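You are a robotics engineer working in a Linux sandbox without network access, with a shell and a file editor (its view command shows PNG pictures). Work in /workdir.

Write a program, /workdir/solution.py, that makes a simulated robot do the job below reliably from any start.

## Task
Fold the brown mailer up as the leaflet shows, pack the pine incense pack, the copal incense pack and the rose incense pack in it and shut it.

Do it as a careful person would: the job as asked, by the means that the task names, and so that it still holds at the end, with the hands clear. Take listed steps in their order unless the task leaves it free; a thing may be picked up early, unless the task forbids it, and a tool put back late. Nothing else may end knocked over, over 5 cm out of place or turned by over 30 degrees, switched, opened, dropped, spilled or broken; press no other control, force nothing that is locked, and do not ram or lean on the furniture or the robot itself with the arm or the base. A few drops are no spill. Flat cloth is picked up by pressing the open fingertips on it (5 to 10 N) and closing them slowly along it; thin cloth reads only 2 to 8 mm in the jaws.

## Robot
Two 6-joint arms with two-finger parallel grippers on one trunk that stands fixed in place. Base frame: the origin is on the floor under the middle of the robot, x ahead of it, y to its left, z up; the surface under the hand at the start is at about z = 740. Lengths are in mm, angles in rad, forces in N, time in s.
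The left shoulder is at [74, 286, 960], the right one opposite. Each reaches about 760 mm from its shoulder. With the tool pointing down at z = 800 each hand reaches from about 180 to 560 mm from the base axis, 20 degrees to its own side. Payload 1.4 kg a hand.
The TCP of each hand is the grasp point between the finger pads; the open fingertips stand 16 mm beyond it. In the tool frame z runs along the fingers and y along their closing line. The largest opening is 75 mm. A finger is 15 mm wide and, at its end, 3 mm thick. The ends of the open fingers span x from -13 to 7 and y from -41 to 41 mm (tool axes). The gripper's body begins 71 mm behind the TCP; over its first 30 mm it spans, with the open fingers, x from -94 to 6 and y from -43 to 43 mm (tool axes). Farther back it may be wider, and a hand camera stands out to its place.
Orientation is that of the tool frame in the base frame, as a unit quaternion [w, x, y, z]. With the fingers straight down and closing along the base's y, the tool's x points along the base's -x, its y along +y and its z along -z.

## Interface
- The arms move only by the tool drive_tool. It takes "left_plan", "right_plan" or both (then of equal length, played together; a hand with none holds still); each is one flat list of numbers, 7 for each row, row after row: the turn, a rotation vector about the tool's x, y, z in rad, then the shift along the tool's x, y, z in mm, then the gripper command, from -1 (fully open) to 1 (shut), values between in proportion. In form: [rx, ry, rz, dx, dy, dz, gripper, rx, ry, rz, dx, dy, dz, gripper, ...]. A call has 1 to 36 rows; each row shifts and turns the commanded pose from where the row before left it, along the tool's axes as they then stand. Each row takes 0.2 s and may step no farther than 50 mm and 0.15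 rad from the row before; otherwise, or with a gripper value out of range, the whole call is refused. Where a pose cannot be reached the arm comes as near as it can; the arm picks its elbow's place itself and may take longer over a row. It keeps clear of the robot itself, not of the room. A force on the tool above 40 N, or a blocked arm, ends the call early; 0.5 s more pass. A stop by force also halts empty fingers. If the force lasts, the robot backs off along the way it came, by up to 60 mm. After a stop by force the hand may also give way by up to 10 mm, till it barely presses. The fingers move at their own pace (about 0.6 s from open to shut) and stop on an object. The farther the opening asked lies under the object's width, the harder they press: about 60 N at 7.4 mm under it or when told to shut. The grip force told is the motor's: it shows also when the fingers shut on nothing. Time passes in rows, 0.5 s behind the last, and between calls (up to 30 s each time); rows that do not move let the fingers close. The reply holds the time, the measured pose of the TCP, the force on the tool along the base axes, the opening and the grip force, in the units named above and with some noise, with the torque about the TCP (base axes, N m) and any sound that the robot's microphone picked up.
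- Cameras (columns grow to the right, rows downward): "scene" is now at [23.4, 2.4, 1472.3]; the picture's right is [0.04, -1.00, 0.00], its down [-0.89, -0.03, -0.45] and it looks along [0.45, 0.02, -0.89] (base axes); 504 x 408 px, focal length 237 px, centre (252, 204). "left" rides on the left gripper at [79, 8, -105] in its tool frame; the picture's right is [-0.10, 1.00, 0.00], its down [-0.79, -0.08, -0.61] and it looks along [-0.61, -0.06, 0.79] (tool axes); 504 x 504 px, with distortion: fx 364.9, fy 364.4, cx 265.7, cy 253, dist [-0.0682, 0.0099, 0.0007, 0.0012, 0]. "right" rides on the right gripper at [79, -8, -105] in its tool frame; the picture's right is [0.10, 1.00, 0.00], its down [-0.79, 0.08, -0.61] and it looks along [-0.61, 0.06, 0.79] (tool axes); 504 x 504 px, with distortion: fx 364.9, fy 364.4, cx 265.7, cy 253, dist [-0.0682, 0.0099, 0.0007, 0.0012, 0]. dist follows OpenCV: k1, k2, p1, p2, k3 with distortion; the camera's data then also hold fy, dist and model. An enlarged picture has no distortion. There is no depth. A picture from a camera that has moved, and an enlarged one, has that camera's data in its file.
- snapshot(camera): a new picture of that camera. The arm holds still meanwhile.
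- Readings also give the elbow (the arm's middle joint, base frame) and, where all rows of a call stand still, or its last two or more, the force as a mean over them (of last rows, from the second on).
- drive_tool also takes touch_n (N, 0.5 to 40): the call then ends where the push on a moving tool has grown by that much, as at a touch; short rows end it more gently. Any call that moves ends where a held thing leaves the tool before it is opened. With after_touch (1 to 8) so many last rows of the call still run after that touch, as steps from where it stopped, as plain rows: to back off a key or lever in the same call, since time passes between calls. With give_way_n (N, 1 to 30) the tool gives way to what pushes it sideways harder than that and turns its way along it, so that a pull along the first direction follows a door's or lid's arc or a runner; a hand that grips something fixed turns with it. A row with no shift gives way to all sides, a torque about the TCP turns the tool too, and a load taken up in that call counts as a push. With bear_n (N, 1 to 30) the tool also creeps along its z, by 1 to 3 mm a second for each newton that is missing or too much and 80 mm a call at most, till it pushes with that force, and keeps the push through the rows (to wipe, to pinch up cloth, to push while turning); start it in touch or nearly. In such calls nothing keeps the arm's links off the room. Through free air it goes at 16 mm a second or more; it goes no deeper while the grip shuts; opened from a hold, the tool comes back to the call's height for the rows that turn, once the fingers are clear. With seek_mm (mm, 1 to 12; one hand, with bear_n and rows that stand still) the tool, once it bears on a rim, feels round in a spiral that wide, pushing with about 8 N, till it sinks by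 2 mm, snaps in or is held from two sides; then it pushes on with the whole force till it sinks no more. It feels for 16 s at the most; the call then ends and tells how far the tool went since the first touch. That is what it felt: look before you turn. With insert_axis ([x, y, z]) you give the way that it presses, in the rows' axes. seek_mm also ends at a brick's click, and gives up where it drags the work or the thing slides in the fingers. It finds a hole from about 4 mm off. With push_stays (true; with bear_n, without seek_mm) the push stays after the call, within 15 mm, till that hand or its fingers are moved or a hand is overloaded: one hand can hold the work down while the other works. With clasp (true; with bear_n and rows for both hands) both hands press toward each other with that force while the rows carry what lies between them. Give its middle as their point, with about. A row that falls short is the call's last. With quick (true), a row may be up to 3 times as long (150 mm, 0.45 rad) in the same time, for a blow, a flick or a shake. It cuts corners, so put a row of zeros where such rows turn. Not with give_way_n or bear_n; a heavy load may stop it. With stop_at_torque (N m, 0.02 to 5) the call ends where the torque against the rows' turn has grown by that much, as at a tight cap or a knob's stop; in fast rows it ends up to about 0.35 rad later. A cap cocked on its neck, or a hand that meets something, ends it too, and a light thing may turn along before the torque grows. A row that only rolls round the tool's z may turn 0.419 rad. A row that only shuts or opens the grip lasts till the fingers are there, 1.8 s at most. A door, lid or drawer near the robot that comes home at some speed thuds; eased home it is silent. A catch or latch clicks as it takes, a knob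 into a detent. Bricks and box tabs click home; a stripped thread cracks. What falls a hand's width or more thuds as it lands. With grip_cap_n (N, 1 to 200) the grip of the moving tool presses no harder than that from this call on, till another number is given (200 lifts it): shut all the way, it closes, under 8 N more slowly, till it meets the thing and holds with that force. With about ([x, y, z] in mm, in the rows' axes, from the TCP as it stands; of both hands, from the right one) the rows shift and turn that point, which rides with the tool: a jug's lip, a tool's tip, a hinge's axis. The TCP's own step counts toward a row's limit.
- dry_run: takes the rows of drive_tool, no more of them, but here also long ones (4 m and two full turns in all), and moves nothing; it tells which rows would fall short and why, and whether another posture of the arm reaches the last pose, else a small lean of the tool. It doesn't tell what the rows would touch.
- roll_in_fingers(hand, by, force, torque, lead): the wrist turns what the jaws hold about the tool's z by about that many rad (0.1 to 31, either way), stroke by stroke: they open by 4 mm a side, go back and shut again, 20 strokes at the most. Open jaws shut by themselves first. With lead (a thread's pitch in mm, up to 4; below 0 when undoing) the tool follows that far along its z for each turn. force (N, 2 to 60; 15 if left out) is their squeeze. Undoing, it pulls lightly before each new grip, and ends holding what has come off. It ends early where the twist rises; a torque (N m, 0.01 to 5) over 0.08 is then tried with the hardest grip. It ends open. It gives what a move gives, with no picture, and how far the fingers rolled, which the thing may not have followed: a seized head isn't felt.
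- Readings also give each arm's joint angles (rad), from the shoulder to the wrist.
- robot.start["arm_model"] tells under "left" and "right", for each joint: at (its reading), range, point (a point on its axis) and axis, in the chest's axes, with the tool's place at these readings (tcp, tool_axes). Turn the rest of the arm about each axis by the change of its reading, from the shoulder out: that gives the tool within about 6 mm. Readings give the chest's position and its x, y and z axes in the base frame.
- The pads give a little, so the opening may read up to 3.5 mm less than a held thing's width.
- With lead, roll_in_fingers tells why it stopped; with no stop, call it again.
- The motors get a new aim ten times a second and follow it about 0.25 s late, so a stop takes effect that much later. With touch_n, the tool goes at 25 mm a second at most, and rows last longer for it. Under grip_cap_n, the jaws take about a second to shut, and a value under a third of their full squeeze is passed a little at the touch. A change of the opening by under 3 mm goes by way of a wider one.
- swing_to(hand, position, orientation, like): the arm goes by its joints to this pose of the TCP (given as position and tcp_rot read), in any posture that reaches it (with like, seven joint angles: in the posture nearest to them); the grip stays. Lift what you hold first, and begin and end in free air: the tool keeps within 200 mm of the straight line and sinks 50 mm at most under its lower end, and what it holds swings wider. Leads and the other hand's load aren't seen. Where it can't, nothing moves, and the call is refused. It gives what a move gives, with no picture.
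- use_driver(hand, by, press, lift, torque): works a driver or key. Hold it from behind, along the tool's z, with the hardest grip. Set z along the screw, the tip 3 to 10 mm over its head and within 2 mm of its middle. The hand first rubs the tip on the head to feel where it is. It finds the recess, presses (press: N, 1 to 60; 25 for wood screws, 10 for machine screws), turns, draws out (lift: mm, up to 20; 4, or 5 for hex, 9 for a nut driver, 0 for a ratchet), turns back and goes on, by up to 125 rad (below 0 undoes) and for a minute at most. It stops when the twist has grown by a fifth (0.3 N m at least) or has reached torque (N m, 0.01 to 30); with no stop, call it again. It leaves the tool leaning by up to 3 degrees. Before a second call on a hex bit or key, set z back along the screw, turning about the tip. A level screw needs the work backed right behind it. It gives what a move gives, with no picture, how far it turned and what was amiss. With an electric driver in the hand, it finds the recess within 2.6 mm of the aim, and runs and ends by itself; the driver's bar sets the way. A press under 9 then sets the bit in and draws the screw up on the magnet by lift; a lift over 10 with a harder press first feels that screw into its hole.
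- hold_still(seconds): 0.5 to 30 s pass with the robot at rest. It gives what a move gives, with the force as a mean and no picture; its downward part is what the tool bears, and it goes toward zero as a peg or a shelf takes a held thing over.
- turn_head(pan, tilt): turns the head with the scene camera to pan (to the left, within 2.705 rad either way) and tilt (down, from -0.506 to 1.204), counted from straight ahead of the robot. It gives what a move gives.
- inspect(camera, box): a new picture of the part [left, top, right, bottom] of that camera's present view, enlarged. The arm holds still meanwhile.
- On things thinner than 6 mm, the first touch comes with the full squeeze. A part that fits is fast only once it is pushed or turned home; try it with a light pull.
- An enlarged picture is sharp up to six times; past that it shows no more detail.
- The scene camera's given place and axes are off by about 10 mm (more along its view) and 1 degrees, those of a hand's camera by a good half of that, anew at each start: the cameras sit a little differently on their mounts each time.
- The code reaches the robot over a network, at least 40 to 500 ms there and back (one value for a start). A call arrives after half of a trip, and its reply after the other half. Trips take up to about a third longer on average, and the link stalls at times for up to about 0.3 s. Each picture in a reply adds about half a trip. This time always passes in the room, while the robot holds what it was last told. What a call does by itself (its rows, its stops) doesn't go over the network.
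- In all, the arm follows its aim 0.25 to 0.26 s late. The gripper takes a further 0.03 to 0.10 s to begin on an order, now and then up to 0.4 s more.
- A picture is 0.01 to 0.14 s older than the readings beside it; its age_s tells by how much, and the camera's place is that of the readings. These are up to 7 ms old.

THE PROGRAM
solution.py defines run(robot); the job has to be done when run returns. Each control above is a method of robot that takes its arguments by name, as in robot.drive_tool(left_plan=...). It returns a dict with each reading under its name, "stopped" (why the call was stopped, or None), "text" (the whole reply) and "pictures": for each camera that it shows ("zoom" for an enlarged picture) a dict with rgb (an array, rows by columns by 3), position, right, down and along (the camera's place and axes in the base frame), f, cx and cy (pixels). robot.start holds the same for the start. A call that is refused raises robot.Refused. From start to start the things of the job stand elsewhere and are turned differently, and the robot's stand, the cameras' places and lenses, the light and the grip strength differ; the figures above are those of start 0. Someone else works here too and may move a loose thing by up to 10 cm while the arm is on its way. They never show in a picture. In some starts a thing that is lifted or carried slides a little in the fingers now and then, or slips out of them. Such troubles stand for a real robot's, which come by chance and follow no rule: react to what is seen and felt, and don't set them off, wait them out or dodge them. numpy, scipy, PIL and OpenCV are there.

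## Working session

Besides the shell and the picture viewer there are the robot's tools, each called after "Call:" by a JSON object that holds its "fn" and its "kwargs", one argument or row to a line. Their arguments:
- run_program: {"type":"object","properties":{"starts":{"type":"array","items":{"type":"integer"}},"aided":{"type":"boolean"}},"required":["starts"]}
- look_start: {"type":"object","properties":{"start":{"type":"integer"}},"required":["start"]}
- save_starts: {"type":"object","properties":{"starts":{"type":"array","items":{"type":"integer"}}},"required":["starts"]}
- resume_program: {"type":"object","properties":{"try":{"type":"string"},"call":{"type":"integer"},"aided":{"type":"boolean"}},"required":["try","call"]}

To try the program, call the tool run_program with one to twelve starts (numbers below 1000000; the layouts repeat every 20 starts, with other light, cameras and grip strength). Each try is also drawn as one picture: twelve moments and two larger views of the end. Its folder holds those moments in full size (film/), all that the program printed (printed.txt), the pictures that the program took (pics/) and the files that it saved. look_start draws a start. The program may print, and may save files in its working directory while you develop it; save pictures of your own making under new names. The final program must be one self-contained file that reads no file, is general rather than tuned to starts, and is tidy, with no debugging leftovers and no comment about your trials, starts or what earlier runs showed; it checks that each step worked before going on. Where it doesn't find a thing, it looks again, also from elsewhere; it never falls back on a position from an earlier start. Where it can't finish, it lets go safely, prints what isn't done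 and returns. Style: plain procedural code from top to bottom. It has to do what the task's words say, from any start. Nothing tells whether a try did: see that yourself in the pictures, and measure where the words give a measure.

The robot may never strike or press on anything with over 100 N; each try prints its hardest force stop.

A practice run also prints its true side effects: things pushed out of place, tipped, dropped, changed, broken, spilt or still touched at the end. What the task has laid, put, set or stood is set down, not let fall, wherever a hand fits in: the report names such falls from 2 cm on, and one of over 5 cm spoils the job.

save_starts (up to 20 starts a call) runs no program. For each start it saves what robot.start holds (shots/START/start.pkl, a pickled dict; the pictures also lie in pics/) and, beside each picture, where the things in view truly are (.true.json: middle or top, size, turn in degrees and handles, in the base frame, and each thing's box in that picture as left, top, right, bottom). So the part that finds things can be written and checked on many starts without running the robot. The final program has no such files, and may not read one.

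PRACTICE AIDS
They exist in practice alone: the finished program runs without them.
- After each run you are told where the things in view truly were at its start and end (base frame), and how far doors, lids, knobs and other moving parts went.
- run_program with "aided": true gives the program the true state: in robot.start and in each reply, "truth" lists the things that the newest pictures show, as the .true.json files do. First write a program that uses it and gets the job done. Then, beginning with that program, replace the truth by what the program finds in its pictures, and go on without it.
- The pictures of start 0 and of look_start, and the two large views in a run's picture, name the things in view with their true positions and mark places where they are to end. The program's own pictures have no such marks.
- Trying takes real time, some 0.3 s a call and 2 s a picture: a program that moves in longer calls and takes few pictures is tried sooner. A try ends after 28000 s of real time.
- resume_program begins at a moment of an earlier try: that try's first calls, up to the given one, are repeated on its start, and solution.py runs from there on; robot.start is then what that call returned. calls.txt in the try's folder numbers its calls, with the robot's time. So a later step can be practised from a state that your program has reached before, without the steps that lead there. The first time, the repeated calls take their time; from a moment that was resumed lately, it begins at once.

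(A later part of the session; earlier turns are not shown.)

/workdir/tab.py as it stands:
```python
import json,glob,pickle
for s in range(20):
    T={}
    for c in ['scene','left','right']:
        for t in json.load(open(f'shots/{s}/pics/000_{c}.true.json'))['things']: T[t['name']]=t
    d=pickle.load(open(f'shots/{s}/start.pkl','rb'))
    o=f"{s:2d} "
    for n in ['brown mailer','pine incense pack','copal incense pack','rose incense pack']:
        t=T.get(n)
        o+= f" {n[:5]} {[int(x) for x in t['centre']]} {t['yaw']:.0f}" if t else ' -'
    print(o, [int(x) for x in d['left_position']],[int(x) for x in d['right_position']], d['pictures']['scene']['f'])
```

```bash
cd /workdir; cat src/a_math.py src/c_arm.py src/dev.py
```

```text
"""Fold a roll-end mailer with two arms, pack three incense packs in it and shut it."""
import cv2
import numpy as np
from scipy.ndimage import map_coordinates
from scipy.optimize import least_squares
from scipy.spatial.transform import Rotation

# ---------------------------------------------------------------- geometry (mm, degrees)

TABLE = 740.0
SIDE = {"left": 1, "right": -1}
OTHER = {"left": "right", "right": "left"}
DOWN = np.diag([-1.0, 1.0, -1.0])
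TIP = np.array([0.0, 0.0, 16.0])


def vec(*x):
    return np.array(x, float)


def unit(v):
    v = np.asarray(v, float)
    return v / np.linalg.norm(v, axis=-1, keepdims=True)


def rot(w):
    return cv2.Rodrigues(np.asarray(w, float))[0]


def rotvec(R):
    return Rotation.from_matrix(R).as_rotvec()


def turn(axis, degrees):
    return rot(unit(axis) * np.radians(degrees))


def rx(degrees):
    return turn((1, 0, 0), degrees)


def ry(degrees):
    return turn((0, 1, 0), degrees)


def rz(degrees):
    return turn((0, 0, 1), degrees)


def cos(degrees):
    return np.cos(np.radians(degrees))


def sin(degrees):
    return np.sin(np.radians(degrees))


def frame(z, x):
    """Tool axes with the fingers along z and the camera side towards x."""
    z = unit(z)
    x = unit(np.asarray(x, float) - z * (z @ x))
    return np.c_[x, np.cross(z, x), z]


# ---------------------------------------------------------------- arm kinematics

JOINT_POINT = np.array([[0, 0, 0], [20, 0, 0], [20, 0, 264], [-40, 0, 509], [-79.5, 0, 583], [-40, 0, 583]])
JOINT_AXIS = np.array([[0, 0, 1], [0, 1, 0], [0, 1, 0], [0, 1, 0], [1, 0, 0], [0, 0, 1]], float)
JOINT_LOW = vec(-2.58, -1.535, 0.035, -1.535, -1.535, -2.059)
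JOINT_HIGH = vec(2.58, 2.059, 3.054, 1.535, 1.535, 2.059)
LINK_MASS = ((1, (20, 0, 132), 1.5), (2, (-35, 0, 385), 1.0), (3, (-60, 0, 560), 0.5),
             (4, (-45, 0, 590), 0.4), (5, (-40, 0, 660), 0.7))
WRIST_TO_TCP = vec(44, 0, 166.25)


def shoulder(hand):
    return vec(60, 300 * SIDE[hand], 960)


def joints_for(hand, p, R):
    """Joint angles (zero: arm straight up) for a TCP pose; beyond reach, the stretched arm."""
    w = p - R @ WRIST_TO_TCP - shoulder(hand)
    swing = np.arctan2(w[1], w[0])
    local = rot((0, 0, -swing)) @ R
    yaw = -np.arcsin(np.clip(local[1, 2], -1, 1))
    pitch = (np.arctan2(local[0, 2], local[2, 2]) + 0.5) % (2 * np.pi) - 0.5
    rest = (rot((0, pitch, 0)) @ rot((yaw, 0, 0))).T @ local
    x = np.hypot(w[0], w[1]) - 20 - 74 * np.sin(pitch)
    z = w[2] - 74 * np.cos(pitch)
    upper, fore = 264, np.hypot(60, 245)
    bend = np.arccos(np.clip((x * x + z * z - upper ** 2 - fore ** 2) / (2 * upper * fore), -1, 1))
    lift = np.arctan2(x, z) - np.arctan2(fore * np.sin(bend), upper + fore * np.cos(bend))
    elbow = bend + np.arctan2(60, 245)
    return vec(swing, lift, elbow, pitch - lift - elbow, yaw, np.arctan2(rest[1, 0], rest[0, 0]))


def reach_margin(hand, p, R):
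    """How far (rad) the nearest joint is from its end; the stretched elbow counts as an end."""
    q = joints_for(hand, p, R)
    return min((q - JOINT_LOW).min(), (JOINT_HIGH - q).min(), q[2] - 0.45)


def links_at(hand, q):
    R, t, links = np.eye(3), shoulder(hand), []
    for point, axis, angle in zip(JOINT_POINT, JOINT_AXIS, q):
        step = rot(axis * angle)
        t = t + R @ (point - step @ point)
        R = R @ step
        links.append((R, t))
    return links


def tool_at(hand, q):
    R, t = links_at(hand, q)[-1]
    return t + R @ (JOINT_POINT[5] + WRIST_TO_TCP), R


def weight_torques(hand, q):
    links = links_at(hand, q)
    points = np.array([t + R @ p for (R, t), p in zip(links, JOINT_POINT)])
    axes = np.array([R @ a for (R, _), a in zip(links, JOINT_AXIS)])
    torque = np.zeros(6)
    for k, centre, mass in LINK_MASS:
        arm = links[k][1] + links[k][0] @ centre - points[:k + 1]
        torque[:k + 1] += 9.81e-3 * mass * (arm[:, 0] * axes[:k + 1, 1] - arm[:, 1] * axes[:k + 1, 0])
    return torque


# ---------------------------------------------------------------- where the arms truly are
# An arm's calibration: joint offsets [0:6], sag of joints 2 to 5 [6:10], turn [10:13] and shift [13:16]
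# of its foot, turn [16:19] and shift [19:22] of its camera on the mount.

CALIBRATION_SPREAD = np.r_[[0.05] * 6, 0.003, 0.004, 0.015, 0.015, 0.01, 0.01, 0.03, 20, 20, 5, [0.012] * 3, [6] * 3]
FINGER_CORNER = vec(6.0, 1.5, 15.5)


def camera_mount(hand):
    s = SIDE[hand]
    along = unit((-0.609, -0.0595 * s, 0.791))
    right = unit(np.cross((0, 0, -1), along) * (1, 1, 0))
    return vec(79, 8 * s, -105), np.c_[right, np.cross(along, right), along]


def joint_errors(hand, cal, q):
    return cal[:6] + np.r_[0, cal[6:10] * weight_torques(hand, q)[1:5], 0]


def true_pose(hand, cal, p, R):
    """The TCP's true pose for a pose as the motors read it."""
    q = joints_for(hand, p, R)
    p, R = tool_at(hand, q + joint_errors(hand, cal, q))
    foot = rot(cal[10:13])
    return foot @ (p - shoulder(hand)) + shoulder(hand) + cal[13:16], foot @ R


def motor_pose(hand, cal, p, R):
    """The pose to command so that the TCP truly is at p, R."""
    foot = rot(cal[10:13])
    q = joints_for(hand, foot.T @ (p - shoulder(hand) - cal[13:16]) + shoulder(hand), foot.T @ R)
    return tool_at(hand, q - joint_errors(hand, cal, q - joint_errors(hand, cal, q)))


def true_mount(hand, cal):
    place, axes = camera_mount(hand)
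    return place + cal[19:22], rot(cal[16:19]) @ axes


def true_view(hand, cal, view):
    """A hand camera's view with the camera where it truly is."""
    place, axes = camera_mount(hand)
    R = view["R"] @ axes.T
    R = rot(rotvec(R))
    p, R = true_pose(hand, cal, view["p"] - R @ place, R)
    place, axes = true_mount(hand, cal)
    return dict(view, p=p + R @ place, R=R @ axes)


def fingertip_pixels(views):
    """The two open fingertips, from pictures that show them before changing backgrounds."""
    bright = np.percentile([v["rgb"][..., 0] for v in views], 85, axis=0).astype(np.float32)
    fine = cv2.resize(bright, None, fx=4, fy=4, interpolation=cv2.INTER_CUBIC)
    level = (np.percentile(bright[120:260, 150:380], 70) + np.median(bright[330:400, 110:140])) / 2
    _, labels = cv2.connectedComponents((fine < level).astype(np.uint8))
    dark = (fine < level) & (labels == np.bincount(labels[1800:][labels[1800:] > 0]).argmax())
    tips = []
    for left, right in ((90, 265), (275, 470)):
        rows, columns = np.nonzero(dark[:, 4 * left:4 * right])
        top = rows.min()
        tips.append(((columns[(rows >= top + 6) & (rows <= top + 12)].mean() + 0.5) / 4 + left - 0.5, top / 4 - 0.5))
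    return np.array(tips)


def sighting(view, box, edges, x):
    """A camera pose measured on the blank, with the weights that its accuracy deserves."""
    seen = shifted(view, x)
    steps = np.diag([1e-4] * 3 + [0.03] * 3)
    base = edge_misses(seen, box, edges)
    slope = np.array([(edge_misses(shifted(seen, s), box, edges) - base) / s.max() for s in steps]).T
    spread = np.linalg.inv(slope.T @ slope / 0.6 ** 2) + np.diag([0.002] * 3 + [0.6] * 3) ** 2
    return seen["p"], seen["R"], np.linalg.cholesky(np.linalg.inv(spread)).T


def fit_arm(hand, cal, sightings, tips=None):
    """Calibration that explains the sightings [(view as read, place, axes, weights)] and the fingertips."""
    corners = np.array([FINGER_CORNER * (1, s, 1) + (0, 37.5 * s, 0) for s in (-1, 1)])

    def misses(cal):
        out = [cal / CALIBRATION_SPREAD]
        for view, p, R, weights in sightings:
            model = true_view(hand, cal, view)
            out.append(weights @ np.r_[rotvec(model["R"] @ R.T), model["p"] - p])
        if tips is not None:
            p, R = true_mount(hand, cal)
            out.append((project(dict(sightings[0][0], p=p, R=R), corners) - tips).ravel() / 0.4)
        return np.concatenate(out)

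    fit = least_squares(misses, cal, x_scale=CALIBRATION_SPREAD, loss="soft_l1", f_scale=2.5, max_nfev=15)
    return fit.x, fit.fun[22:]


# ---------------------------------------------------------------- moving
# A goal for a hand is (fingertip point, tool axes, opening, force that the tips exert), truly, in the room.

ROW_TIME = 0.2
JOINT_STIFFNESS = vec(80, 80, 80, 13, 13, 13)
NO_FORCE = np.zeros(3)


class Failed(Exception):
    """A step that could not be done."""


def new_rig(robot):
    rig = {"robot": robot, "read": robot.start, "head": view_of(robot.start["pictures"]["scene"]),
           "scene": np.zeros(6), "cal": {h: np.zeros(22) for h in SIDE}, "goal": {}, "aim": {}, "trim": {}}
    for hand in SIDE:
        restart_from_here(rig, hand, 75.0)
    return rig


def read_pose(rig, hand):
    w, x, y, z = rig["read"][hand + "_tcp_rot"]
    return np.array(rig["read"][hand + "_position"], float), Rotation.from_quat((x, y, z, w)).as_matrix()


def tip_pose(rig, hand):
    """Where the fingertips are now."""
    p, R = true_pose(hand, rig["cal"][hand], *read_pose(rig, hand))
    return p + R @ TIP, R


def restart_from_here(rig, hand, gap):
    rig["aim"][hand], rig["trim"][hand] = read_pose(rig, hand), np.zeros(3)
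    rig["goal"][hand] = (*tip_pose(rig, hand), gap, NO_FORCE)


def command_for(rig, hand, goal):
    """The pose to command for a goal: the soft joints are led ahead by what the force bends them."""
    tip, R, _, force = goal
    p, R = motor_pose(hand, rig["cal"][hand], tip - R @ TIP, R)
    if not force.any():
        return p, R
    q = joints_for(hand, p, R)
    torque = [np.cross(p + R @ TIP - t - L @ point, force) @ L @ axis / 1000
              for (L, t), point, axis in zip(links_at(hand, q), JOINT_POINT, JOINT_AXIS)]
    return tool_at(hand, q + torque / JOINT_STIFFNESS)


def between(a, b, share):
    return (a[0] + (b[0] - a[0]) * share, a[1] @ rot(rotvec(a[1].T @ b[1]) * share),
            a[2] + (b[2] - a[2]) * share, a[3] + (b[3] - a[3]) * share)


def rows_needed(a, b, speed):
    way = np.linalg.norm(b[0] - a[0]) + 3 * np.linalg.norm(b[3] - a[3])
    return max(1, int(np.ceil(max(way / min(speed * ROW_TIME, 42),
                                  np.linalg.norm(rotvec(a[1].T @ b[1])) / min(speed / 700, 0.135),
                                  abs(b[2] - a[2]) / min(speed * ROW_TIME * 2, 25)) - 1e-6)))


def drive(rig, speed=120.0, pause=0, cap=None, **paths):
    """Lead one or both hands through lists of goals, in step, at no more than speed (mm/s)."""
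    goals = {hand: [rig["goal"][hand]] for hand in paths}
    for k in range(max(len(path) for path in paths.values())):
        legs = {hand: (goals[hand][-1], path[min(k, len(path) - 1)]) for hand, path in paths.items()}
        count = max(rows_needed(a, b, speed) for a, b in legs.values())
        for hand, (a, b) in legs.items():
            goals[hand] += [between(a, b, (i + 1) / count) for i in range(count)]
    rows = {hand: [] for hand in paths}
    for hand in paths:
        for goal in goals[hand][1:] + goals[hand][-1:] * pause:
            (p0, R0), (p1, R1) = rig["aim"][hand], command_for(rig, hand, goal)
            p1 = p1 + rig["trim"][hand]
            grip = 1.0 if hand in rig.get("shut", ()) else np.clip(1 - goal[2] / 37.5, -1, 1)
            rows[hand].append(np.r_[rotvec(R0.T @ R1), R0.T @ (p1 - p0), grip])
            rig["aim"][hand], rig["goal"][hand] = (p1, R1), goal
    for first in range(0, len(next(iter(rows.values()))), 36):
        plans = {hand + "_plan": np.ravel(rows[hand][first:first + 36]).tolist() for hand in paths}
        rig["read"] = rig["robot"].drive_tool(**plans, **({"grip_cap_n": cap} if cap else {}))
        if rig["read"]["stopped"] or "out of reach" in rig["read"]["text"]:
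            for hand in paths:
                restart_from_here(rig, hand, rig["goal"][hand][2])
            return False
    return True


def travel(rig, speed=220.0, **goals):
    """A long way through free air: the tips go straight, the wrists turn as their joints allow."""
    paths = {}
    for hand, goal in goals.items():
        a, b = (joints_for(hand, g[0] - g[1] @ TIP, g[1]) for g in (rig["goal"][hand], goal))
        steps = [between(rig["goal"][hand], goal, share) + (share,) for share in (1 / 3, 2 / 3)]
        paths[hand] = [(p, tool_at(hand, a + (b - a) * share)[1], gap, NO_FORCE) for p, _, gap, _, share in steps] + [goal]
        rig["trim"][hand] = np.zeros(3)
    return drive(rig, speed, **paths)


def settle(rig, *hands):
    """In free air: take up most of what the soft joints leave between goal and reading."""
    for hand in hands:
        rig["trim"][hand] = rig["trim"][hand] + 0.6 * np.clip(rig["goal"][hand][0] - tip_pose(rig, hand)[0], -12, 12)
    drive(rig, **{hand: [rig["goal"][hand]] for hand in hands})


def look(rig, hand):
    return true_view(hand, rig["cal"][hand], view_of(rig["robot"].snapshot(camera=hand)["pictures"][hand]))


def look_down(rig, centre, half_width):
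    """An enlarged view from the head of the place around a point."""
    whole = shifted(rig["head"], rig["scene"])
    x, y = project(whole, np.asarray(centre, float))
    w = half_width * whole["f"][0] / ((centre - whole["p"]) @ whole["R"][:, 2])
    w = min(w, 250)
    x, y = np.clip(x, w, 504 - w), np.clip(y, 0.81 * w, 408 - 0.81 * w)
    reply = rig["robot"].inspect(camera="scene", box=[int(x - w), int(y - 0.81 * w), int(x + w), int(y + 0.81 * w)])
    return shifted(view_of(reply["pictures"]["zoom"]), rig["scene"])


def park_pose(hand):
    return vec(290, 430 * SIDE[hand], 960), rz(-30 * SIDE[hand]) @ DOWN, 75.0, NO_FORCE


import pickle, os
from PIL import Image
np.set_printoptions(precision=1, suppress=True, linewidth=200)
RAW = []
def save(rig, name, **extra):
    pickle.dump(({k: v for k, v in rig.items() if k != "robot"}, extra), open(name + ".pkl", "wb"))
def load(robot, path):
    rig, extra = pickle.load(open("/workdir/runs/" + path + ".pkl", "rb"))
    rig["robot"] = robot
    if "goal" not in rig: rig["goal"] = {h: park_pose(h) for h in SIDE}
    if "box" in extra: rig["box"] = extra["box"]
    return rig, extra
SHORT = {"front wall": "F", "back wall": "B", "lid": "LID", "tuck flap": "TUCK"}
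for _s in ("left", "right"):
    for _n, _k in (("front ear", "fe"), ("back ear", "be"), ("outer wall", "o"), ("wall top", "t"), ("inner wall", "i"), ("lid wing", "w")):
        SHORT[_s + " " + _n] = _s[0].upper() + _k
def truth(rig, tag="", cams=("scene",), at=None, half=260):
    T = {}
    for c in cams:
        if c == "scene":
            whole = shifted(rig["head"], rig["scene"])
            centre = in_room(rig["box"], (30, 0, 40) if at is None else at)
            x, y = project(whole, centre)
            w = half * whole["f"][0] / ((centre - whole["p"]) @ whole["R"][:, 2])
            r = rig["robot"].inspect(camera="scene", box=[int(x - w), int(y - 0.81 * w), int(x + w), int(y + 0.81 * w)])
        else:
            r = rig["robot"].snapshot(camera=c)
        for t in r.get("truth", []): T[t["name"]] = t
    o = " ".join("%s=%.1f" % (SHORT[n[13:]], t["now"]) for n, t in sorted(T.items()) if "now" in t and n[13:] in SHORT and abs(t["now"]) > 0.6)
    m = T.get("brown mailer")
    print(tag, "|", o, "|", (m["centre"], m["yaw"], m["tilt"]) if m else "")
    return T
def state(rig, h, tag=""):
    p, R = tip_pose(rig, h)
    print(tag, h, "aim", in_box(rig["box"], rig["goal"][h][0]), "at", in_box(rig["box"], p), "F", rig["read"][h + "_force"], "gap", rig["read"][h + "_opening"], rig["read"]["stopped"] or "", rig["read"].get("sound", ""))
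def bp(rig, p, R, gap=0.0, F=(0, 0, 0)):
    return in_room(rig["box"], p), rz(rig["box"][2]) @ R, gap, rz(rig["box"][2]) @ F
LOG = []
_drive = drive
def drive(rig, *a, **k):
    ok = _drive(rig, *a, **k)
    for h in SIDE:
        LOG.append((h, rig["aim"][h], read_pose(rig, h), rig["read"][h + "_force"], rig["read"][h + "_ft_torque"]))
    known = ("time", "left_", "right_", "chest", "head", "left joints", "right joints")
    for line in rig["read"]["text"].split("\n"):
        if not line.startswith(known): print("   !!", line[:200])
    return ok

def swing(rig, h, g): return travel(rig, **{h: g})
def fg(rig, p, R, gap, side, F=(0, 0, 0)):
    return bp(rig, vec(*p) - R @ (0, side * gap / 2, 0), R, gap, F)

def fstate(rig, h, side, tag=""):
    p, R = tip_pose(rig, h); g = rig["goal"][h]
    print(tag, h[0], "aim", in_box(rig["box"], g[0] + g[1] @ (0, side * g[2] / 2, 0)), "at", in_box(rig["box"], p + R @ (0, side * g[2] / 2, 0)), "F", rig["read"][h + "_force"], "gap", rig["read"][h + "_opening"], rig["read"]["stopped"] or "", end=" ")
```

```bash
cd /workdir; cat src/b_see.py src/d_cal.py fake.py clr.py; python3 tab.py
```

```text
# ---------------------------------------------------------------- pictures

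def view_of(picture):
    """A picture as a camera (place p, axes R, lens) with its brightness and colour maps."""
    rgb = picture["rgb"].astype(np.float32)
    soft = np.log(cv2.GaussianBlur(rgb, (0, 0), 1.2) + 4)
    red, warm = soft[..., 0] - soft[..., 1], soft[..., 0] - soft[..., 2]
    brown = (warm > np.percentile(warm, 88)) & (soft[..., 0] > 3.5)
    return {"p": np.array(picture["position"], float),
            "R": np.c_[picture["right"], picture["down"], picture["along"]],
            "f": vec(picture["f"], picture.get("fy", picture["f"])),
            "c": vec(picture["cx"], picture["cy"]) - 0.5,
            "dist": picture.get("dist", np.zeros(5)),
            "rgb": picture["rgb"],
            "light": np.log(cv2.GaussianBlur(rgb[..., 0], (0, 0), 0.6) + 25),
            "red": red - np.median(red[brown]),
            "warm": warm - np.median(warm[brown])}


def project(view, points):
    d = (points - view["p"]) @ view["R"]
    depth = np.maximum(d[..., 2], 1.0)
    x, y = np.clip(d[..., 0] / depth, -1.5, 1.5), np.clip(d[..., 1] / depth, -1.5, 1.5)
    k1, k2, p1, p2 = view["dist"][:4]
    r = x * x + y * y
    k = 1 + k1 * r + k2 * r * r
    bent = np.stack([x * k + 2 * p1 * x * y + p2 * (r + 2 * x * x),
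                     y * k + p1 * (r + 2 * y * y) + 2 * p2 * x * y], -1)
    return bent * view["f"] + view["c"]


def rays(view, pixels):
    lens = np.array([[view["f"][0], 0, view["c"][0]], [0, view["f"][1], view["c"][1]], [0, 0, 1]])
    flat = cv2.undistortPoints(np.asarray(pixels, float).reshape(-1, 1, 2), lens, np.asarray(view["dist"], float))[:, 0]
    return np.c_[flat, np.ones(len(flat))] @ view["R"].T


def on_plane(view, pixels, z):
    d = rays(view, pixels)
    return view["p"] + d * ((z - view["p"][2]) / d[:, 2:])


def sample(image, pixels, outside=np.nan):
    return map_coordinates(image, [pixels[..., 1], pixels[..., 0]], order=1, cval=outside)


def shifted(view, x):
    """The view with its camera turned by x[:3] and moved by x[3:]."""
    return dict(view, R=rot(x[:3]) @ view["R"], p=view["p"] + x[3:6])


def card_map(view):
    """+1 where a pixel is card brown, -1 where it is table green, 0 elsewhere."""
    card = (view["red"] > -0.12) & (view["warm"] > -0.2)
    return card.astype(np.float32) - (view["red"] < -0.29)


# ---------------------------------------------------------------- the flat blank
# Box axes: x from the front wall to the lid, y to the left, z up, origin under the floor's middle.

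CARD = 3.0
HALF_OUTLINE = np.array([
    (-118.5, 11), (-118.5, 110), (-116.5, 110), (-116, 128), (-101.5, 153), (-55, 153), (-51.5, 149.5),
    (-49, 155), (-49, 184.4), (-44.8, 184.4), (-42, 260), (42, 260), (44.8, 184.4), (49, 184.4), (49, 155),
    (51.5, 149.5), (55, 153), (101.5, 153), (116, 128), (116.5, 110), (121.5, 110), (124.5, 117),
    (132.5, 133.5), (144.5, 149.5), (160, 164), (182, 164), (203.5, 102), (210.6, 102), (210.6, 97.5),
    (255, 97), (265, 94.3), (272.5, 87), (275.5, 77), (275.5, 0)])


def outline_points(step=5.0):
    """Points on the top edge of the flat blank, and their outward normals."""
    points, normals = [], []
    for a, b in zip(HALF_OUTLINE[:-1], HALF_OUTLINE[1:]):
        length = np.linalg.norm(b - a)
        tx, ty = (b - a) / length
        for s in np.arange(3, length - 2.9, step) if length > 9 else ():
            x, y = a + vec(tx, ty) * s
            if y < 259 or abs(x) > 13:
                points += [(x, y, CARD), (x, -y, CARD)]
                normals += [(-ty, tx, 0), (-ty, -tx, 0)]
    return np.array(points), np.array(normals)


def in_room(box, points):
    """Box coordinates to the room's, for a box at (x, y, turn)."""
    return np.asarray(points, float) @ rz(box[2]).T + (box[0], box[1], TABLE)


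def in_box(box, points):
    return (np.asarray(points, float) - (box[0], box[1], TABLE)) @ rz(box[2])


def outline_edges(view, box, reach):
    """Where the blank's outline meets the table in the picture: points, pixels and normals."""
    local, outward = outline_points()
    points, outward = in_room(box, local), outward @ rz(box[2]).T
    at = project(view, points)
    along = unit(project(view, points + np.cross((0, 0, 1), outward)) - at + 1e-9)
    across = project(view, points + outward) - at
    across = unit(across - along * (across * along).sum(1, keepdims=True) + 1e-9)
    steps = np.arange(-reach - 5, reach + 5.1, 0.5)
    line = at[:, None] + across[:, None] * steps[None, :, None]
    light, kind = np.exp(sample(view["light"], line)), sample(card_map(view), line, 0)
    drop = np.nan_to_num(light[:, 9:-11] - light[:, 11:-9])
    fits = np.where((kind[:, 3:-17] > 0.5) & (kind[:, 20:] < -0.5), drop, 0)
    rows, best = np.arange(len(at)), fits.argmax(1)
    found = (fits[rows, best] > 6) & (best > 0) & (best < drop.shape[1] - 1)
    best = np.clip(best, 1, drop.shape[1] - 2)
    a, b, c = drop[rows, best - 1], drop[rows, best], drop[rows, best + 1]
    offset = steps[10:-10][best] + 0.5 * np.clip(0.5 * (a - c) / np.minimum(a - 2 * b + c, -1e-6), -1, 1)
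    return local[found], (at + across * offset[:, None])[found], across[found]


def edge_misses(view, box, edges):
    local, pixels, across = edges
    return ((project(view, in_room(box, local)) - pixels) * across).sum(1)


def outline_score(view, kinds, box, margin=7):
    local, outward = outline_points(12)
    inner, outer = in_room(box, local - margin * outward), in_room(box, local + margin * outward)
    return (sample(kinds, project(view, inner), 0) - sample(kinds, project(view, outer), 0)).mean() / 2


def search_blank(view):
    """Rough place of the flat blank in a view from above, and how well it matches."""
    xs, ys = np.arange(0, 900, 4.0), np.arange(-600, 600, 4.0)
    grid = np.stack(np.broadcast_arrays(xs[None], ys[:, None], TABLE), -1)
    kinds = sample(card_map(view), project(view, grid), 0).astype(np.float32)
    whole = np.r_[HALF_OUTLINE, HALF_OUTLINE[::-1] * (1, -1)]
    best = (-1, None)
    for degrees in range(-50, 51, 2):
        shape = np.zeros((161, 161), np.uint8)
        cv2.fillPoly(shape, [np.round(whole @ rz(degrees)[:2, :2].T / 4 + 80).astype(np.int32)], 1)
        rim = cv2.dilate(shape, np.ones((9, 9), np.uint8)) - shape
        core = shape - cv2.erode(shape, np.ones((9, 9), np.uint8))
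        match = cv2.filter2D(kinds, -1, (core / core.sum() - rim / rim.sum()).astype(np.float32) / 2,
                             borderType=cv2.BORDER_CONSTANT)
        row, column = np.unravel_index(match.argmax(), match.shape)
        if match[row, column] > best[0]:
            best = (match[row, column], vec(xs[column], ys[row], degrees))
    return best


def fit_blank(view, box, reaches=(12, 6, 3)):
    """Place of the flat blank seen by a camera whose pose is known, and the number of matching points."""
    for reach in reaches:
        edges = outline_edges(view, box, reach)
        if len(edges[0]) < 20:
            return box, 0
        box = least_squares(lambda b: edge_misses(view, b, edges), box, loss="cauchy", f_scale=reach / 5).x
    return box, int((abs(edge_misses(view, box, edges)) < 1).sum())


def fit_camera(view, box, rough):
    """Edges of the blank in a view whose camera pose is uncertain; None if they don't match."""
    x = np.zeros(6)
    if rough:
        local, outward = outline_points(10)
        pair = in_room(box, np.stack([local - 6 * outward, local + 6 * outward]))
        kinds, best = card_map(view), -np.inf
        moves = np.stack(np.meshgrid(*[np.arange(-72, 73, 4.0)] * 2), -1).reshape(-1, 1, 1, 2)
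        for roll in np.radians(np.arange(-10, 11, 2.5)):
            seen = sample(kinds, project(shifted(view, np.r_[view["R"][:, 2] * roll, 0, 0, 0]), pair) + moves, 0)
            score = (seen[:, 0] - seen[:, 1]).sum(1)
            if score.max() > best:
                best, (du, dv) = score.max(), moves[score.argmax(), 0, 0] / view["f"]
                x[:3] = view["R"] @ (0.9 * dv, -0.9 * du, roll)
    for reach in (16, 10, 5, 3, 3):
        edges = outline_edges(shifted(view, x), box, reach)
        if len(edges[0]) < 40:
            return None
        x = least_squares(lambda x: np.r_[edge_misses(shifted(view, x), box, edges), x[:3] * 3 * reach, x[3:] * reach / 60],
                          x, loss="cauchy", f_scale=reach / 6, x_scale=[0.01] * 3 + [3] * 3).x
    close = abs(edge_misses(shifted(view, x), box, edges)) < 1
    return (x, tuple(part[close] for part in edges)) if close.sum() >= 40 and close.mean() > 0.7 else None


# ---------------------------------------------------------------- finding the blank, calibrating on it

def find_blank(rig):
    """The blank's place; the head camera's own pose is corrected on it."""
    _, box = search_blank(view_of(rig["robot"].snapshot(camera="scene")["pictures"]["scene"]))
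    wide = look_down(rig, in_room(box, (70, 0, 0)), 330)
    box, _ = fit_blank(wide, box, (20, 12, 8))
    views = [wide] + [look_down(rig, in_room(box, at), 150) for at in ((0, 150, 0), (0, -150, 0), (170, 0, 0))]
    x = np.zeros(6)
    for reach in (14, 7, 3, 3):
        edges = [outline_edges(shifted(view, x), box, reach) for view in views]
        x = least_squares(lambda x: np.concatenate([edge_misses(shifted(v, x), box, e) for v, e in zip(views, edges)]),
                          x, loss="cauchy", f_scale=reach / 6, x_scale=[0.01] * 3 + [3] * 3).x
    rig["scene"] = x
    print("scene", np.degrees(x[:3]), x[3:], [len(e[0]) for e in edges])
    return box


def calibration_poses(hand, box, count, seed=0):
    rng, poses = np.random.default_rng(seed), []
    while len(poses) < count:
        R = rot(rng.uniform(-1, 1, 3) * (0.8, 0.8, 0)) @ rz(rng.uniform(-110, 110)) @ DOWN
        tip = in_room(box, (rng.uniform(-120, 120), rng.uniform(-220, 220), rng.uniform(50, 130)))
        camera, sight = tip + R @ (79, 0, -121), R @ unit((-0.45, 0, 0.89))
        if reach_margin(hand, tip - R @ TIP, R) < 0.12 or (tip - R @ (44, 0, 180))[0] < 170 or sight[2] > -0.65:
            continue
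        if in_box(box, tip + R @ (-94, 0, -87))[0] > 230:
            continue
        spot = in_box(box, camera + sight * (TABLE - camera[2]) / sight[2])
        if np.hypot(spot[0] - 30, spot[1]) < 130 and camera[2] > TABLE + 190:
            poses.append((tip, R))
    return poses


def calibrate(rig, hand, box, count=14):
    sightings, cal = [], np.zeros(22)
    for tip, R in calibration_poses(hand, box, count):
        try:
            swing(rig, hand, (tip, R, 75.0, NO_FORCE))
        except rig["robot"].Refused:
            continue
        rig["read"] = rig["robot"].hold_still(seconds=0.5)
        read = view_of(rig["robot"].snapshot(camera=hand)["pictures"][hand])
        view = true_view(hand, cal, read)
        found = fit_camera(view, box, len(sightings) < 4)
        if found:
            sightings.append((read, *sighting(view, box, found[1], found[0])))
            RAW.append((hand, rig["read"], {k: read[k] for k in ("p", "R", "f", "c", "dist")}, sightings[-1][1:], len(found[1][0])))
            if len(sightings) in (1, 2, 4, 7):
                cal, _ = fit_arm(hand, cal, sightings)
    tips = fingertip_pixels([s[0] for s in sightings])
    RAW.append((hand, tips))
    rig["cal"][hand], misses = fit_arm(hand, cal, sightings, tips)
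    cal = rig["cal"][hand]
    print(hand, len(sightings), "rms %.2f" % misses.std(), np.degrees(cal[:13]), cal[13:16], np.degrees(cal[16:19]), cal[19:], tips.ravel(), misses[-4:])
    swing(rig, hand, park_pose(hand))

"""Offline run of solution.py against a perfect robot: reports reach and clearance."""
import sys, numpy as np, runpy, clr
from scipy.spatial.transform import Rotation
G = runpy.run_path('solution.py'); g = G['run'].__globals__
def capsules(hand, gap):
    s = clr.SIDE[hand]; h = gap / 2; L = []
    for k in (-1, 1):
        L += [('fs', 6, (2, k*(h+2), 14), (-2, k*(h+10), -55), 4), ('fb', 6, (-3, k*(h+2), 14), (-70, k*(h+10), -62), 4), ('rail', 6, (-44+k*34, -28, -86), (-44+k*34, 28, -86), 12)]
    L += [('motor', 6, (-44, 0, -105), (-44, 0, -150), 28), ('stalk', 6, (-10, 0, -135), (80, 8*s, -115), 5), ('cam', 6, (80, 8*s, -115), (80, 8*s, -115), 20),
          ('j5', 3, (-40, 0, 583), (-105, 0, 583), 37), ('l4', 3, (-80, 0, 583), (-40, 0, 509), 30), ('j4', 2, (-40, -12, 509), (-40, 12, 509), 42), ('fore', 2, (-40, 0, 509), (-40, 0, 310), 35),
          ('upper', 1, (20, 0, 0), (20, 0, 264), 35)]
    return L
def check(pose, gap):
    W = {h: clr.world(h, *pose[h], capsules(h, gap[h])) for h in pose}; o = {}
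    a, b = W['left'], W['right']; d = clr.segdist(a[0], a[1], b[0], b[1]) - a[2][:, None] - b[2][None]
    i, j = np.unravel_index(d.argmin(), d.shape); N = [c[0] for c in capsules('left', 0)]
    o['arms'] = (d.min(), N[i] + '-' + N[j])
    for h in pose:
        q = clr.joints_for(h, *pose[h]); m = np.minimum(q - clr.JOINT_LOW, clr.JOINT_HIGH - q); m[2] = min(m[2], q[2] - 0.3)
        o[h[0] + 'reach'] = (np.degrees(m.min()), 'J%d' % (m.argmin() + 1))
        P = np.r_[W[h][0][:-1], W[h][1][:-1]]; r = np.r_[W[h][2][:-1], W[h][2][:-1]]
        d = np.maximum(P[:, 0] - 160, P[:, 2] - 850) - r
        o[h[0] + 'plate'] = (d.min(), N[d.argmin() % (len(N) - 1)])
    return o
class Fake:
    class Refused(Exception): pass
    def __init__(s):
        s.pose = {h: (g['park_pose'](h)[0] + (0, 0, 16), g['park_pose'](h)[1]) for h in clr.SIDE}; s.gap = {h: 75. for h in clr.SIDE}; s.t = 0; s.n = 0
        s.start = s.reply()
    def reply(s):
        r = {'stopped': None, 'text': 'time', 'time': s.t}
        for h, (p, R) in s.pose.items():
            x, y, z, w = Rotation.from_matrix(R).as_quat()
            r.update({h + '_position': p, h + '_tcp_rot': [w, x, y, z], h + '_force': [0, 0, 0], h + '_ft_torque': [0, 0, 0], h + '_opening': s.gap[h], h + '_grasp_force': 0})
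        return r
    def report(s, checks, what):
        s.n += 1; bad = []
        for k, lim in (('arms', 8), ('lreach', 5), ('rreach', 5), ('lplate', 3), ('rplate', 3)):
            v = min(c[k] for c in checks)
            if v[0] < lim: bad.append('%s %.0f %s' % (k, *v))
        if bad:
            f = sys._getframe(); L = []
            while f:
                if f.f_code.co_filename == 'solution.py' and f.f_code.co_name not in ('drive', 'swing', 'settle', 'travel'): L.append('%s:%d' % (f.f_code.co_name, f.f_lineno))
                f = f.f_back
            print('  ??', what, L[:2], '; '.join(bad))
    def swing_to(s, hand, position, orientation, like=None):
        w, x, y, z = orientation; s.pose[hand] = (np.array(position), Rotation.from_quat((x, y, z, w)).as_matrix())
        s.report([check(s.pose, s.gap)], 'swing'); s.t += 2; return s.reply()
    def drive_tool(s, left_plan=None, right_plan=None, **k):
        plans = {h: np.reshape(p, (-1, 7)) for h, p in (('left', left_plan), ('right', right_plan)) if p is not None}; C = []
        for i in range(len(next(iter(plans.values())))):
            for h, rows in plans.items():
                p, R = s.pose[h]; r = rows[i]; s.pose[h] = (p + R @ r[3:6], R @ clr.rot(r[:3])); s.gap[h] = (1 - r[6]) * 37.5
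                if np.linalg.norm(r[:3]) > .15 or np.linalg.norm(r[3:6]) > 50: print('  ?? row too long', r)
            C.append(check(s.pose, s.gap)); s.t += .2
        s.report(C, 'drive'); s.t += .6; return s.reply()
    def hold_still(s, seconds): s.t += seconds; return s.reply()
if __name__ == '__main__':
    R = Fake(); load = g['load']
    def fload(robot, path):
        rig, ex = load(robot, path)
        for h in clr.SIDE: R.pose[h] = rig['aim'][h]; R.gap[h] = rig['goal'][h][2]
        return rig, ex
    g.update(load=fload, truth=lambda *a, **k: {}, state=lambda *a, **k: 0, fstate=lambda *a, **k: 0, save=lambda *a, **k: 0)
    G['run'](R); print('fake ok, %.0f s, %d calls' % (R.t, R.n))
import pickle, numpy as np
exec(open('src/a_math.py').read())
def segdist(A0,A1,B0,B1):
    # all pairs
    d1=(A1-A0)[:,None]; d2=(B1-B0)[None]; r=A0[:,None]-B0[None]
    a=(d1*d1).sum(-1)+1e-9; e=(d2*d2).sum(-1)+1e-9; f=(d2*r).sum(-1); c=(d1*r).sum(-1); b=(d1*d2).sum(-1)
    s=np.clip((b*f-c*e)/(a*e-b*b+1e-6),0,1); t=np.clip((b*s+f)/e,0,1); s=np.clip((b*t-c)/a,0,1)
    return np.linalg.norm(r+d1*s[...,None]-d2*t[...,None],axis=-1)
# name, link(5=tool frame), a, b, r
def caps(hand,gap):
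    s=SIDE[hand]; g=gap/2
    L=[]
    for k in(-1,1):
        L+=[('fs',6,(2,k*(g+2),14),(-2,k*(g+10),-55),5),('fb',6,(-3,k*(g+2),14),(-70,k*(g+10),-62),6),('fbase',6,(-10,k*(g+14),-65),(-78,k*(g+14),-65),14)]
    L+=[('rail1',6,(-8,-30,-86),(-8,30,-86),15),('rail2',6,(-80,-30,-86),(-80,30,-86),15),('motor',6,(-44,0,-105),(-44,0,-150),30),
        ('stalk',6,(-10,0,-130),(80,8*s,-118),8),('cam',6,(85,8*s,-113),(85,8*s,-113),18),
        ('j5',3,(-10,0,583),(-90,0,583),32),('l4',3,(-80,0,583),(-40,0,509),28),('j4',2,(-40,-25,509),(-40,25,509),32),('fore',2,(-40,0,509),(-40,0,310),28),
        ('j3',1,(20,-30,264),(20,30,264),38),('upper',1,(20,0,0),(20,0,264),32)]
    return L
def world(hand,p,R,L):
    links=links_at(hand,joints_for(hand,p,R))+[(R,p)]
    A=np.array([links[l][1]+links[l][0]@a for _,l,a,b,r in L]);B=np.array([links[l][1]+links[l][0]@b for _,l,a,b,r in L])
    return A,B,np.array([c[4] for c in L],float)
if __name__=='__main__':
    D=[d for d in pickle.load(open('runs/013_start3/clear.pkl','rb')) if 'other arm' in d[5]]
    import collections
    out=collections.defaultdict(list)
    for pl,Rl,pr,Rr,g,_ in D:
        La,Lb=caps('left',g),caps('right',g)
        a=world('left',pl,Rl,La);b=world('right',pr,Rr,Lb)
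        d=segdist(a[0],a[1],b[0],b[1])-a[2][:,None]-b[2][None]
        i,j=np.unravel_index(d.argmin(),d.shape)
        out[tuple(sorted((La[i][0],Lb[j][0])))].append(round(d.min()))
    for k,v in sorted(out.items(),key=lambda kv:-len(kv[1])): print(k,sorted(v))
 0  brown [307, -18, 741] -89 pine  [286, 317, 748] -98 copal [499, -243, 748] -89 rose  [408, -350, 748] 74 [266, 61, 997] [360, -271, 951] 237.4
 1  brown [293, 69, 741] -98 pine  [364, 391, 748] -75 copal [475, -159, 748] -84 rose  [424, -254, 748] 80 [307, 133, 951] [323, -83, 951] 261.8
 2  brown [278, -76, 741] -118 pine  [237, 232, 748] -112 copal [495, -312, 748] 92 rose  [464, -369, 748] -91 [270, 46, 993] [345, -295, 951] 208.5
 3  brown [362, -10, 741] -93 pine  [450, 313, 748] -72 copal [530, -226, 748] -79 rose  [392, -311, 748] -89 [346, 493, 949] [375, -245, 951] 194.7
 4  brown [353, -4, 741] -89 pine  [460, 311, 748] -107 copal [556, -210, 748] -102 rose  [509, -299, 748] 102 [255, 94, 1019] [309, -546, 951] 218.0
 5  brown [337, 71, 741] -64 pine  [410, 349, 748] -62 copal [548, -174, 748] -74 rose  [443, -265, 748] -85 [339, 200, 951] [314, -108, 951] 232.9
 6  brown [357, 61, 741] -95 pine  [392, 395, 748] -60 copal [500, -152, 748] -90 rose  [519, -214, 748] -89 [343, 198, 951] [346, -501, 951] 243.5
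 7  brown [365, 4, 741] -93 pine  [396, 336, 748] -79 copal [611, -210, 748] -64 rose  [531, -310, 748] 91 [253, 99, 1014] [251, -476, 1012] 210.4
 8  brown [307, 23, 741] -80 pine  [469, 274, 748] -106 copal [509, -173, 748] -78 rose  [535, -290, 748] 65 [301, 146, 1006] [306, -131, 951] 243.0
 9  brown [303, -95, 741] -90 pine  [250, 259, 748] -83 copal [486, -298, 748] -96 rose  [450, -368, 748] -91 [271, 32, 951] [316, -236, 951] 253.9
10  brown [315, -61, 741] -88 pine  [275, 279, 748] -88 copal [514, -308, 748] -92 rose  [418, -365, 748] -91 [269, 48, 981] [320, -276, 1015] 195.7
11  brown [309, 12, 741] -75 pine  [444, 289, 748] -70 copal [556, -207, 748] -87 rose  [500, -268, 748] -91 [248, 112, 1022] [252, -475, 975] 193.0
12  brown [238, -99, 741] -86 pine  [351, 266, 748] -86 copal [463, -284, 748] -71 rose  [450, -368, 748] -91 [272, 25, 952] [316, -317, 1021] 230.0
13  brown [332, -113, 741] -110 pine  [321, 211, 748] -79 copal [483, -364, 748] -94 rose  [507, -431, 748] 93 [271, -6, 978] [378, -320, 951] 254.2
14  brown [305, 37, 741] -86 pine  [347, 356, 748] -111 copal [481, -186, 748] -91 rose  [399, -271, 748] -93 [299, 143, 998] [309, -121, 951] 204.7
15  brown [265, -24, 741] -95 pine  [282, 323, 748] -89 copal [509, -244, 748] -74 rose  [450, -318, 748] -91 [261, 75, 1017] [324, -223, 951] 227.5
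16  brown [318, -62, 741] -79 pine  [409, 241, 748] -53 copal [547, -207, 748] -81 rose  [613, -298, 748] 102 [267, 52, 951] [230, -495, 1002] 205.0
17  brown [315, -191, 741] -76 pine  [414, 185, 748] -110 copal [526, -356, 748] -90 rose  [563, -463, 748] 71 [272, 9, 952] [289, -358, 1023] 226.9
18  brown [314, 29, 741] -79 pine  [361, 328, 748] -89 copal [570, -182, 748] -103 rose  [576, -272, 748] 101 [256, 89, 1001] [260, -467, 1002] 236.3
19  brown [312, -91, 741] -89 pine  [390, 238, 748] -112 copal [543, -291, 748] -92 rose  [519, -360, 748] -81 [273, 22, 952] [293, -263, 1006] 219.6
```

Call:
{"fn": "resume_program", "kwargs": {
  "try": "029_start3",
  "call": 242,
  "aided": true
}}

```text
start 3: the program ran to its end; ended at 323 s after 37 calls; force stops 0; side effects: order mailer is still touched; picture: runs/030_start3/film.png
truly, at the start (base frame, mm): brown mailer middle [362.0, -10.0, 741.0], turned -93.0 degrees; pine incense pack middle [450.0, 313.0, 748.0], turned -72.0 degrees; brown mailer inside top [366.0, -10.0, 743.0], turned -93.0 degrees; copal incense pack middle [530.0, -226.0, 748.0], turned -79.0 degrees; rose incense pack middle [392.0, -311.0, 748.0], turned -89.0 degrees; brown mailer right inner wall middle [352.0, -236.0, 741.0], turned to -0.0 degrees (shut 90.0, open 0.0); brown mailer right wall top middle [353.0, -198.0, 741.0], turned to -0.0 degrees (shut 90.0, open 0.0); brown mailer right outer wall middle [355.0, -159.0, 741.0], turned to -0.0 degrees (shut 90.0, open 0.0); brown mailer right back ear middle [437.0, -145.0, 741.0], turned to 0.0 degrees (shut 90.0, open 0.0); brown mailer right front ear middle [275.0, -137.0, 741.0], turned to -0.0 degrees (shut 90.0, open 0.0); brown mailer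 right lid wing middle [519.0, -145.0, 741.0], turned to 0.0 degrees (shut 90.0, open 0.0); mould wall middle [377.0, -455.0, 763.0], turned -90.0 degrees; blue t-shirt middle [489.0, 640.0, 742.0], its own corners (two of the hem, then the upper outer ends) [[229.0, 822.0, 742.0], [229.0, 458.0, 743.0], [616.0, 365.0, 743.0], [616.0, 915.0, 743.0]], the middle of its top edge [713.0, 640.0, 742.0], 100% lying open; mould wall middle [346.0, -455.0, 763.0], turned -90.0 degrees; mould wall middle [408.0, -455.0, 763.0], turned -90.0 degrees; mould wall middle [315.0, -455.0, 763.0], turned -90.0 degrees
truly, at the end (base frame, mm): brown mailer middle [359.0, -10.0, 741.0], turned -92.0 degrees; pine incense pack middle [450.0, 313.0, 748.0], turned -72.0 degrees; brown mailer inside top [363.0, -10.0, 743.0], turned -92.0 degrees; copal incense pack middle [530.0, -226.0, 748.0], turned -79.0 degrees; rose incense pack middle [392.0, -311.0, 748.0], turned -89.0 degrees; brown mailer front wall middle [300.0, -8.0, 775.0], turned to 70.9 degrees (shut 90.0, open 0.0); brown mailer back wall middle [442.0, -13.0, 742.0], turned to 0.1 degrees (shut 90.0, open 0.0); brown mailer left back ear middle [446.0, 117.0, 742.0], turned to 0.1 degrees (shut 90.0, open 0.0); brown mailer right front ear middle [295.0, -138.0, 773.0], turned to -1.3 degrees (shut 90.0, open 0.0); brown mailer left outer wall middle [365.0, 139.0, 742.0], turned to 0.1 degrees (shut 90.0, open 0.0); brown mailer left front ear middle [305.0, 123.0, 773.0], turned to -1.3 degrees (shut 90.0, open 0.0); brown mailer lid middle [524.0, -16.0, 742.0], turned to -0.1 degrees (shut 90.0, open 0.0); brown mailer left lid wing middle [527.0, 111.0, 742.0], turned to 0.0 degrees (shut 90.0, open 0.0);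 brown mailer right outer wall middle [353.0, -159.0, 742.0], turned to 0.0 degrees (shut 90.0, open 0.0); brown mailer right back ear middle [436.0, -144.0, 742.0], turned to 0.0 degrees (shut 90.0, open 0.0); brown mailer right wall top middle [352.0, -198.0, 742.0], turned to -0.0 degrees (shut 90.0, open 0.0)
truly, parts that move: brown mailer right inner wall turns from 90 (shut) to 0 (open) degrees: -0 at the start, -0 to -0 on the way, -0 at the end; brown mailer right wall top turns from 90 (shut) to 0 (open) degrees: -0 at the start, -0 to -0 on the way, -0 at the end; brown mailer right outer wall turns from 90 (shut) to 0 (open) degrees: -0 at the start, -0 to 0.2 on the way, 0 at the end; brown mailer right back ear turns from 90 (shut) to 0 (open) degrees: 0 at the start, 0 to 0 on the way, 0 at the end; brown mailer right front ear turns from 90 (shut) to 0 (open) degrees: -0 at the start, -1.4 to -0 on the way, -1.3 at the end; brown mailer right lid wing turns from 90 (shut) to 0 (open) degrees: 0 at the start, 0 to 0 on the way, 0 at the end; brown mailer front wall turns from 90 (shut) to 0 (open) degrees: 10.3 at the start, 10.3 to 135.2 on the way, 70.9 at the end; brown mailer left front ear turns from 90 (shut) to 0 (open) degrees: 0 at the start, -1.4 to 0 on the way, -1.3 at the end
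 right aim [-45.1 -30.   49.5] at [-37.5 -32.9  46.9] F [-6.2, 0.1, 1.2] gap 0.0  
   | F=107.7 | ([360.0, -9.0, 741.0], -93.0, 0)
   | F=59.8 | ([360.0, -9.0, 741.0], -93.0, 0)
fold 107.7 rest 59.8
 right aim [-45.1 -30.   49.5] at [-36.7 -32.8  47.4] F [-4.5, 2.5, 0.5] gap 0.0  
   | F=108.4 | ([360.0, -9.0, 742.0], -93.0, 0)
 right aim [-45.1 -30.   49.5] at [-36.1 -33.5  46.8] F [-3.7, 0.9, 1.4] gap 0.0  
   | F=109.8 | ([359.0, -10.0, 741.0], -92.0, 0)
   | F=62.3 | ([359.0, -10.0, 741.0], -92.0, 0)
fold 109.8 rest 62.3
 right aim [-45.1 -30.   49.5] at [-35.7 -33.2  48. ] F [-6.5, -0.8, 2.1] gap 0.0  
   | F=110.1 | ([359.0, -10.0, 741.0], -92.0, 0)
   | F=62.2 | ([359.0, -10.0, 741.0], -92.0, 0)
fold 110.1 rest 62.2
 right aim [-21.7 -30.   40.8] at [-24.1 -37.5  31.9] F [-2.5, 1.2, 9.0] gap 0.0  
   | F=135.2 Lfe=-1.4 Rfe=-1.4 | ([359.0, -10.0, 741.0], -92.0, 0)
   | F=71.0 Lfe=-1.4 Rfe=-1.4 | ([359.0, -10.0, 741.0], -92.0, 0)
fold 135.2 rest 71.0
 right aim [ -7.7 -30.   25.4] at [-54.  -63.1   2.2] F [-6.7, -3.9, 21.8] gap 0.0  
   | F=96.0 Lfe=-1.4 Rfe=-1.4 | ([359.0, -10.0, 741.0], -92.0, 0)
   | F=70.9 Lfe=-1.4 Rfe=-1.4 | ([359.0, -10.0, 741.0], -92.0, 0)
fold 96.0 rest 70.9
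  28s | F=70.9 Lfe=-1.3 Rfe=-1.3 | ([359.0, -10.0, 741.0], -92.0, 0)
```

```bash
cd /workdir; ls runs/030_start3 runs/030_start3/pics runs/030_start3/film; cat runs/030_start3/printed.txt | head -5
```

```text
runs/030_start3:
calls.txt
film
film.png
pics
printed.txt
s.pkl
solution.py

runs/030_start3/film:
00_196s.png
01_208s.png
02_208s.png
03_221s.png
04_234s.png
05_234s.png
06_271s.png
07_271s.png
08_286s.png
09_323s.png
10_323s.png
11_323s.png

runs/030_start3/pics:
277_left.json
277_left.png
281_right.json
281_right.png
282_left.json
282_left.png
284_right.json
284_right.png
285_left.json
285_left.png
287_right.json
287_right.png
288_left.json
288_left.png
291_right.json
291_right.png
292_left.json
292_left.png
294_right.json
294_right.png
295_left.json
295_left.png
297_right.json
297_right.png
298_left.json
298_left.png
300_right.json
300_right.png
301_left.json
301_left.png
303_right.json
303_right.png
304_left.json
304_left.png
307_right.json
307_right.png
308_left.json
308_left.png
310_right.json
310_right.png
311_left.json
311_left.png
313_right.json
313_right.png
314_left.json
314_left.png
317_right.json
317_right.png
318_left.json
318_left.png
 right aim [-45.1 -30.   49.5] at [-37.5 -32.9  46.9] F [-6.2, 0.1, 1.2] gap 0.0  
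   | F=107.7 | ([360.0, -9.0, 741.0], -93.0, 0)
   | F=59.8 | ([360.0, -9.0, 741.0], -93.0, 0)
fold 107.7 rest 59.8
 right aim [-45.1 -30.   49.5] at [-36.7 -32.8  47.4] F [-4.5, 2.5, 0.5] gap 0.0  
```

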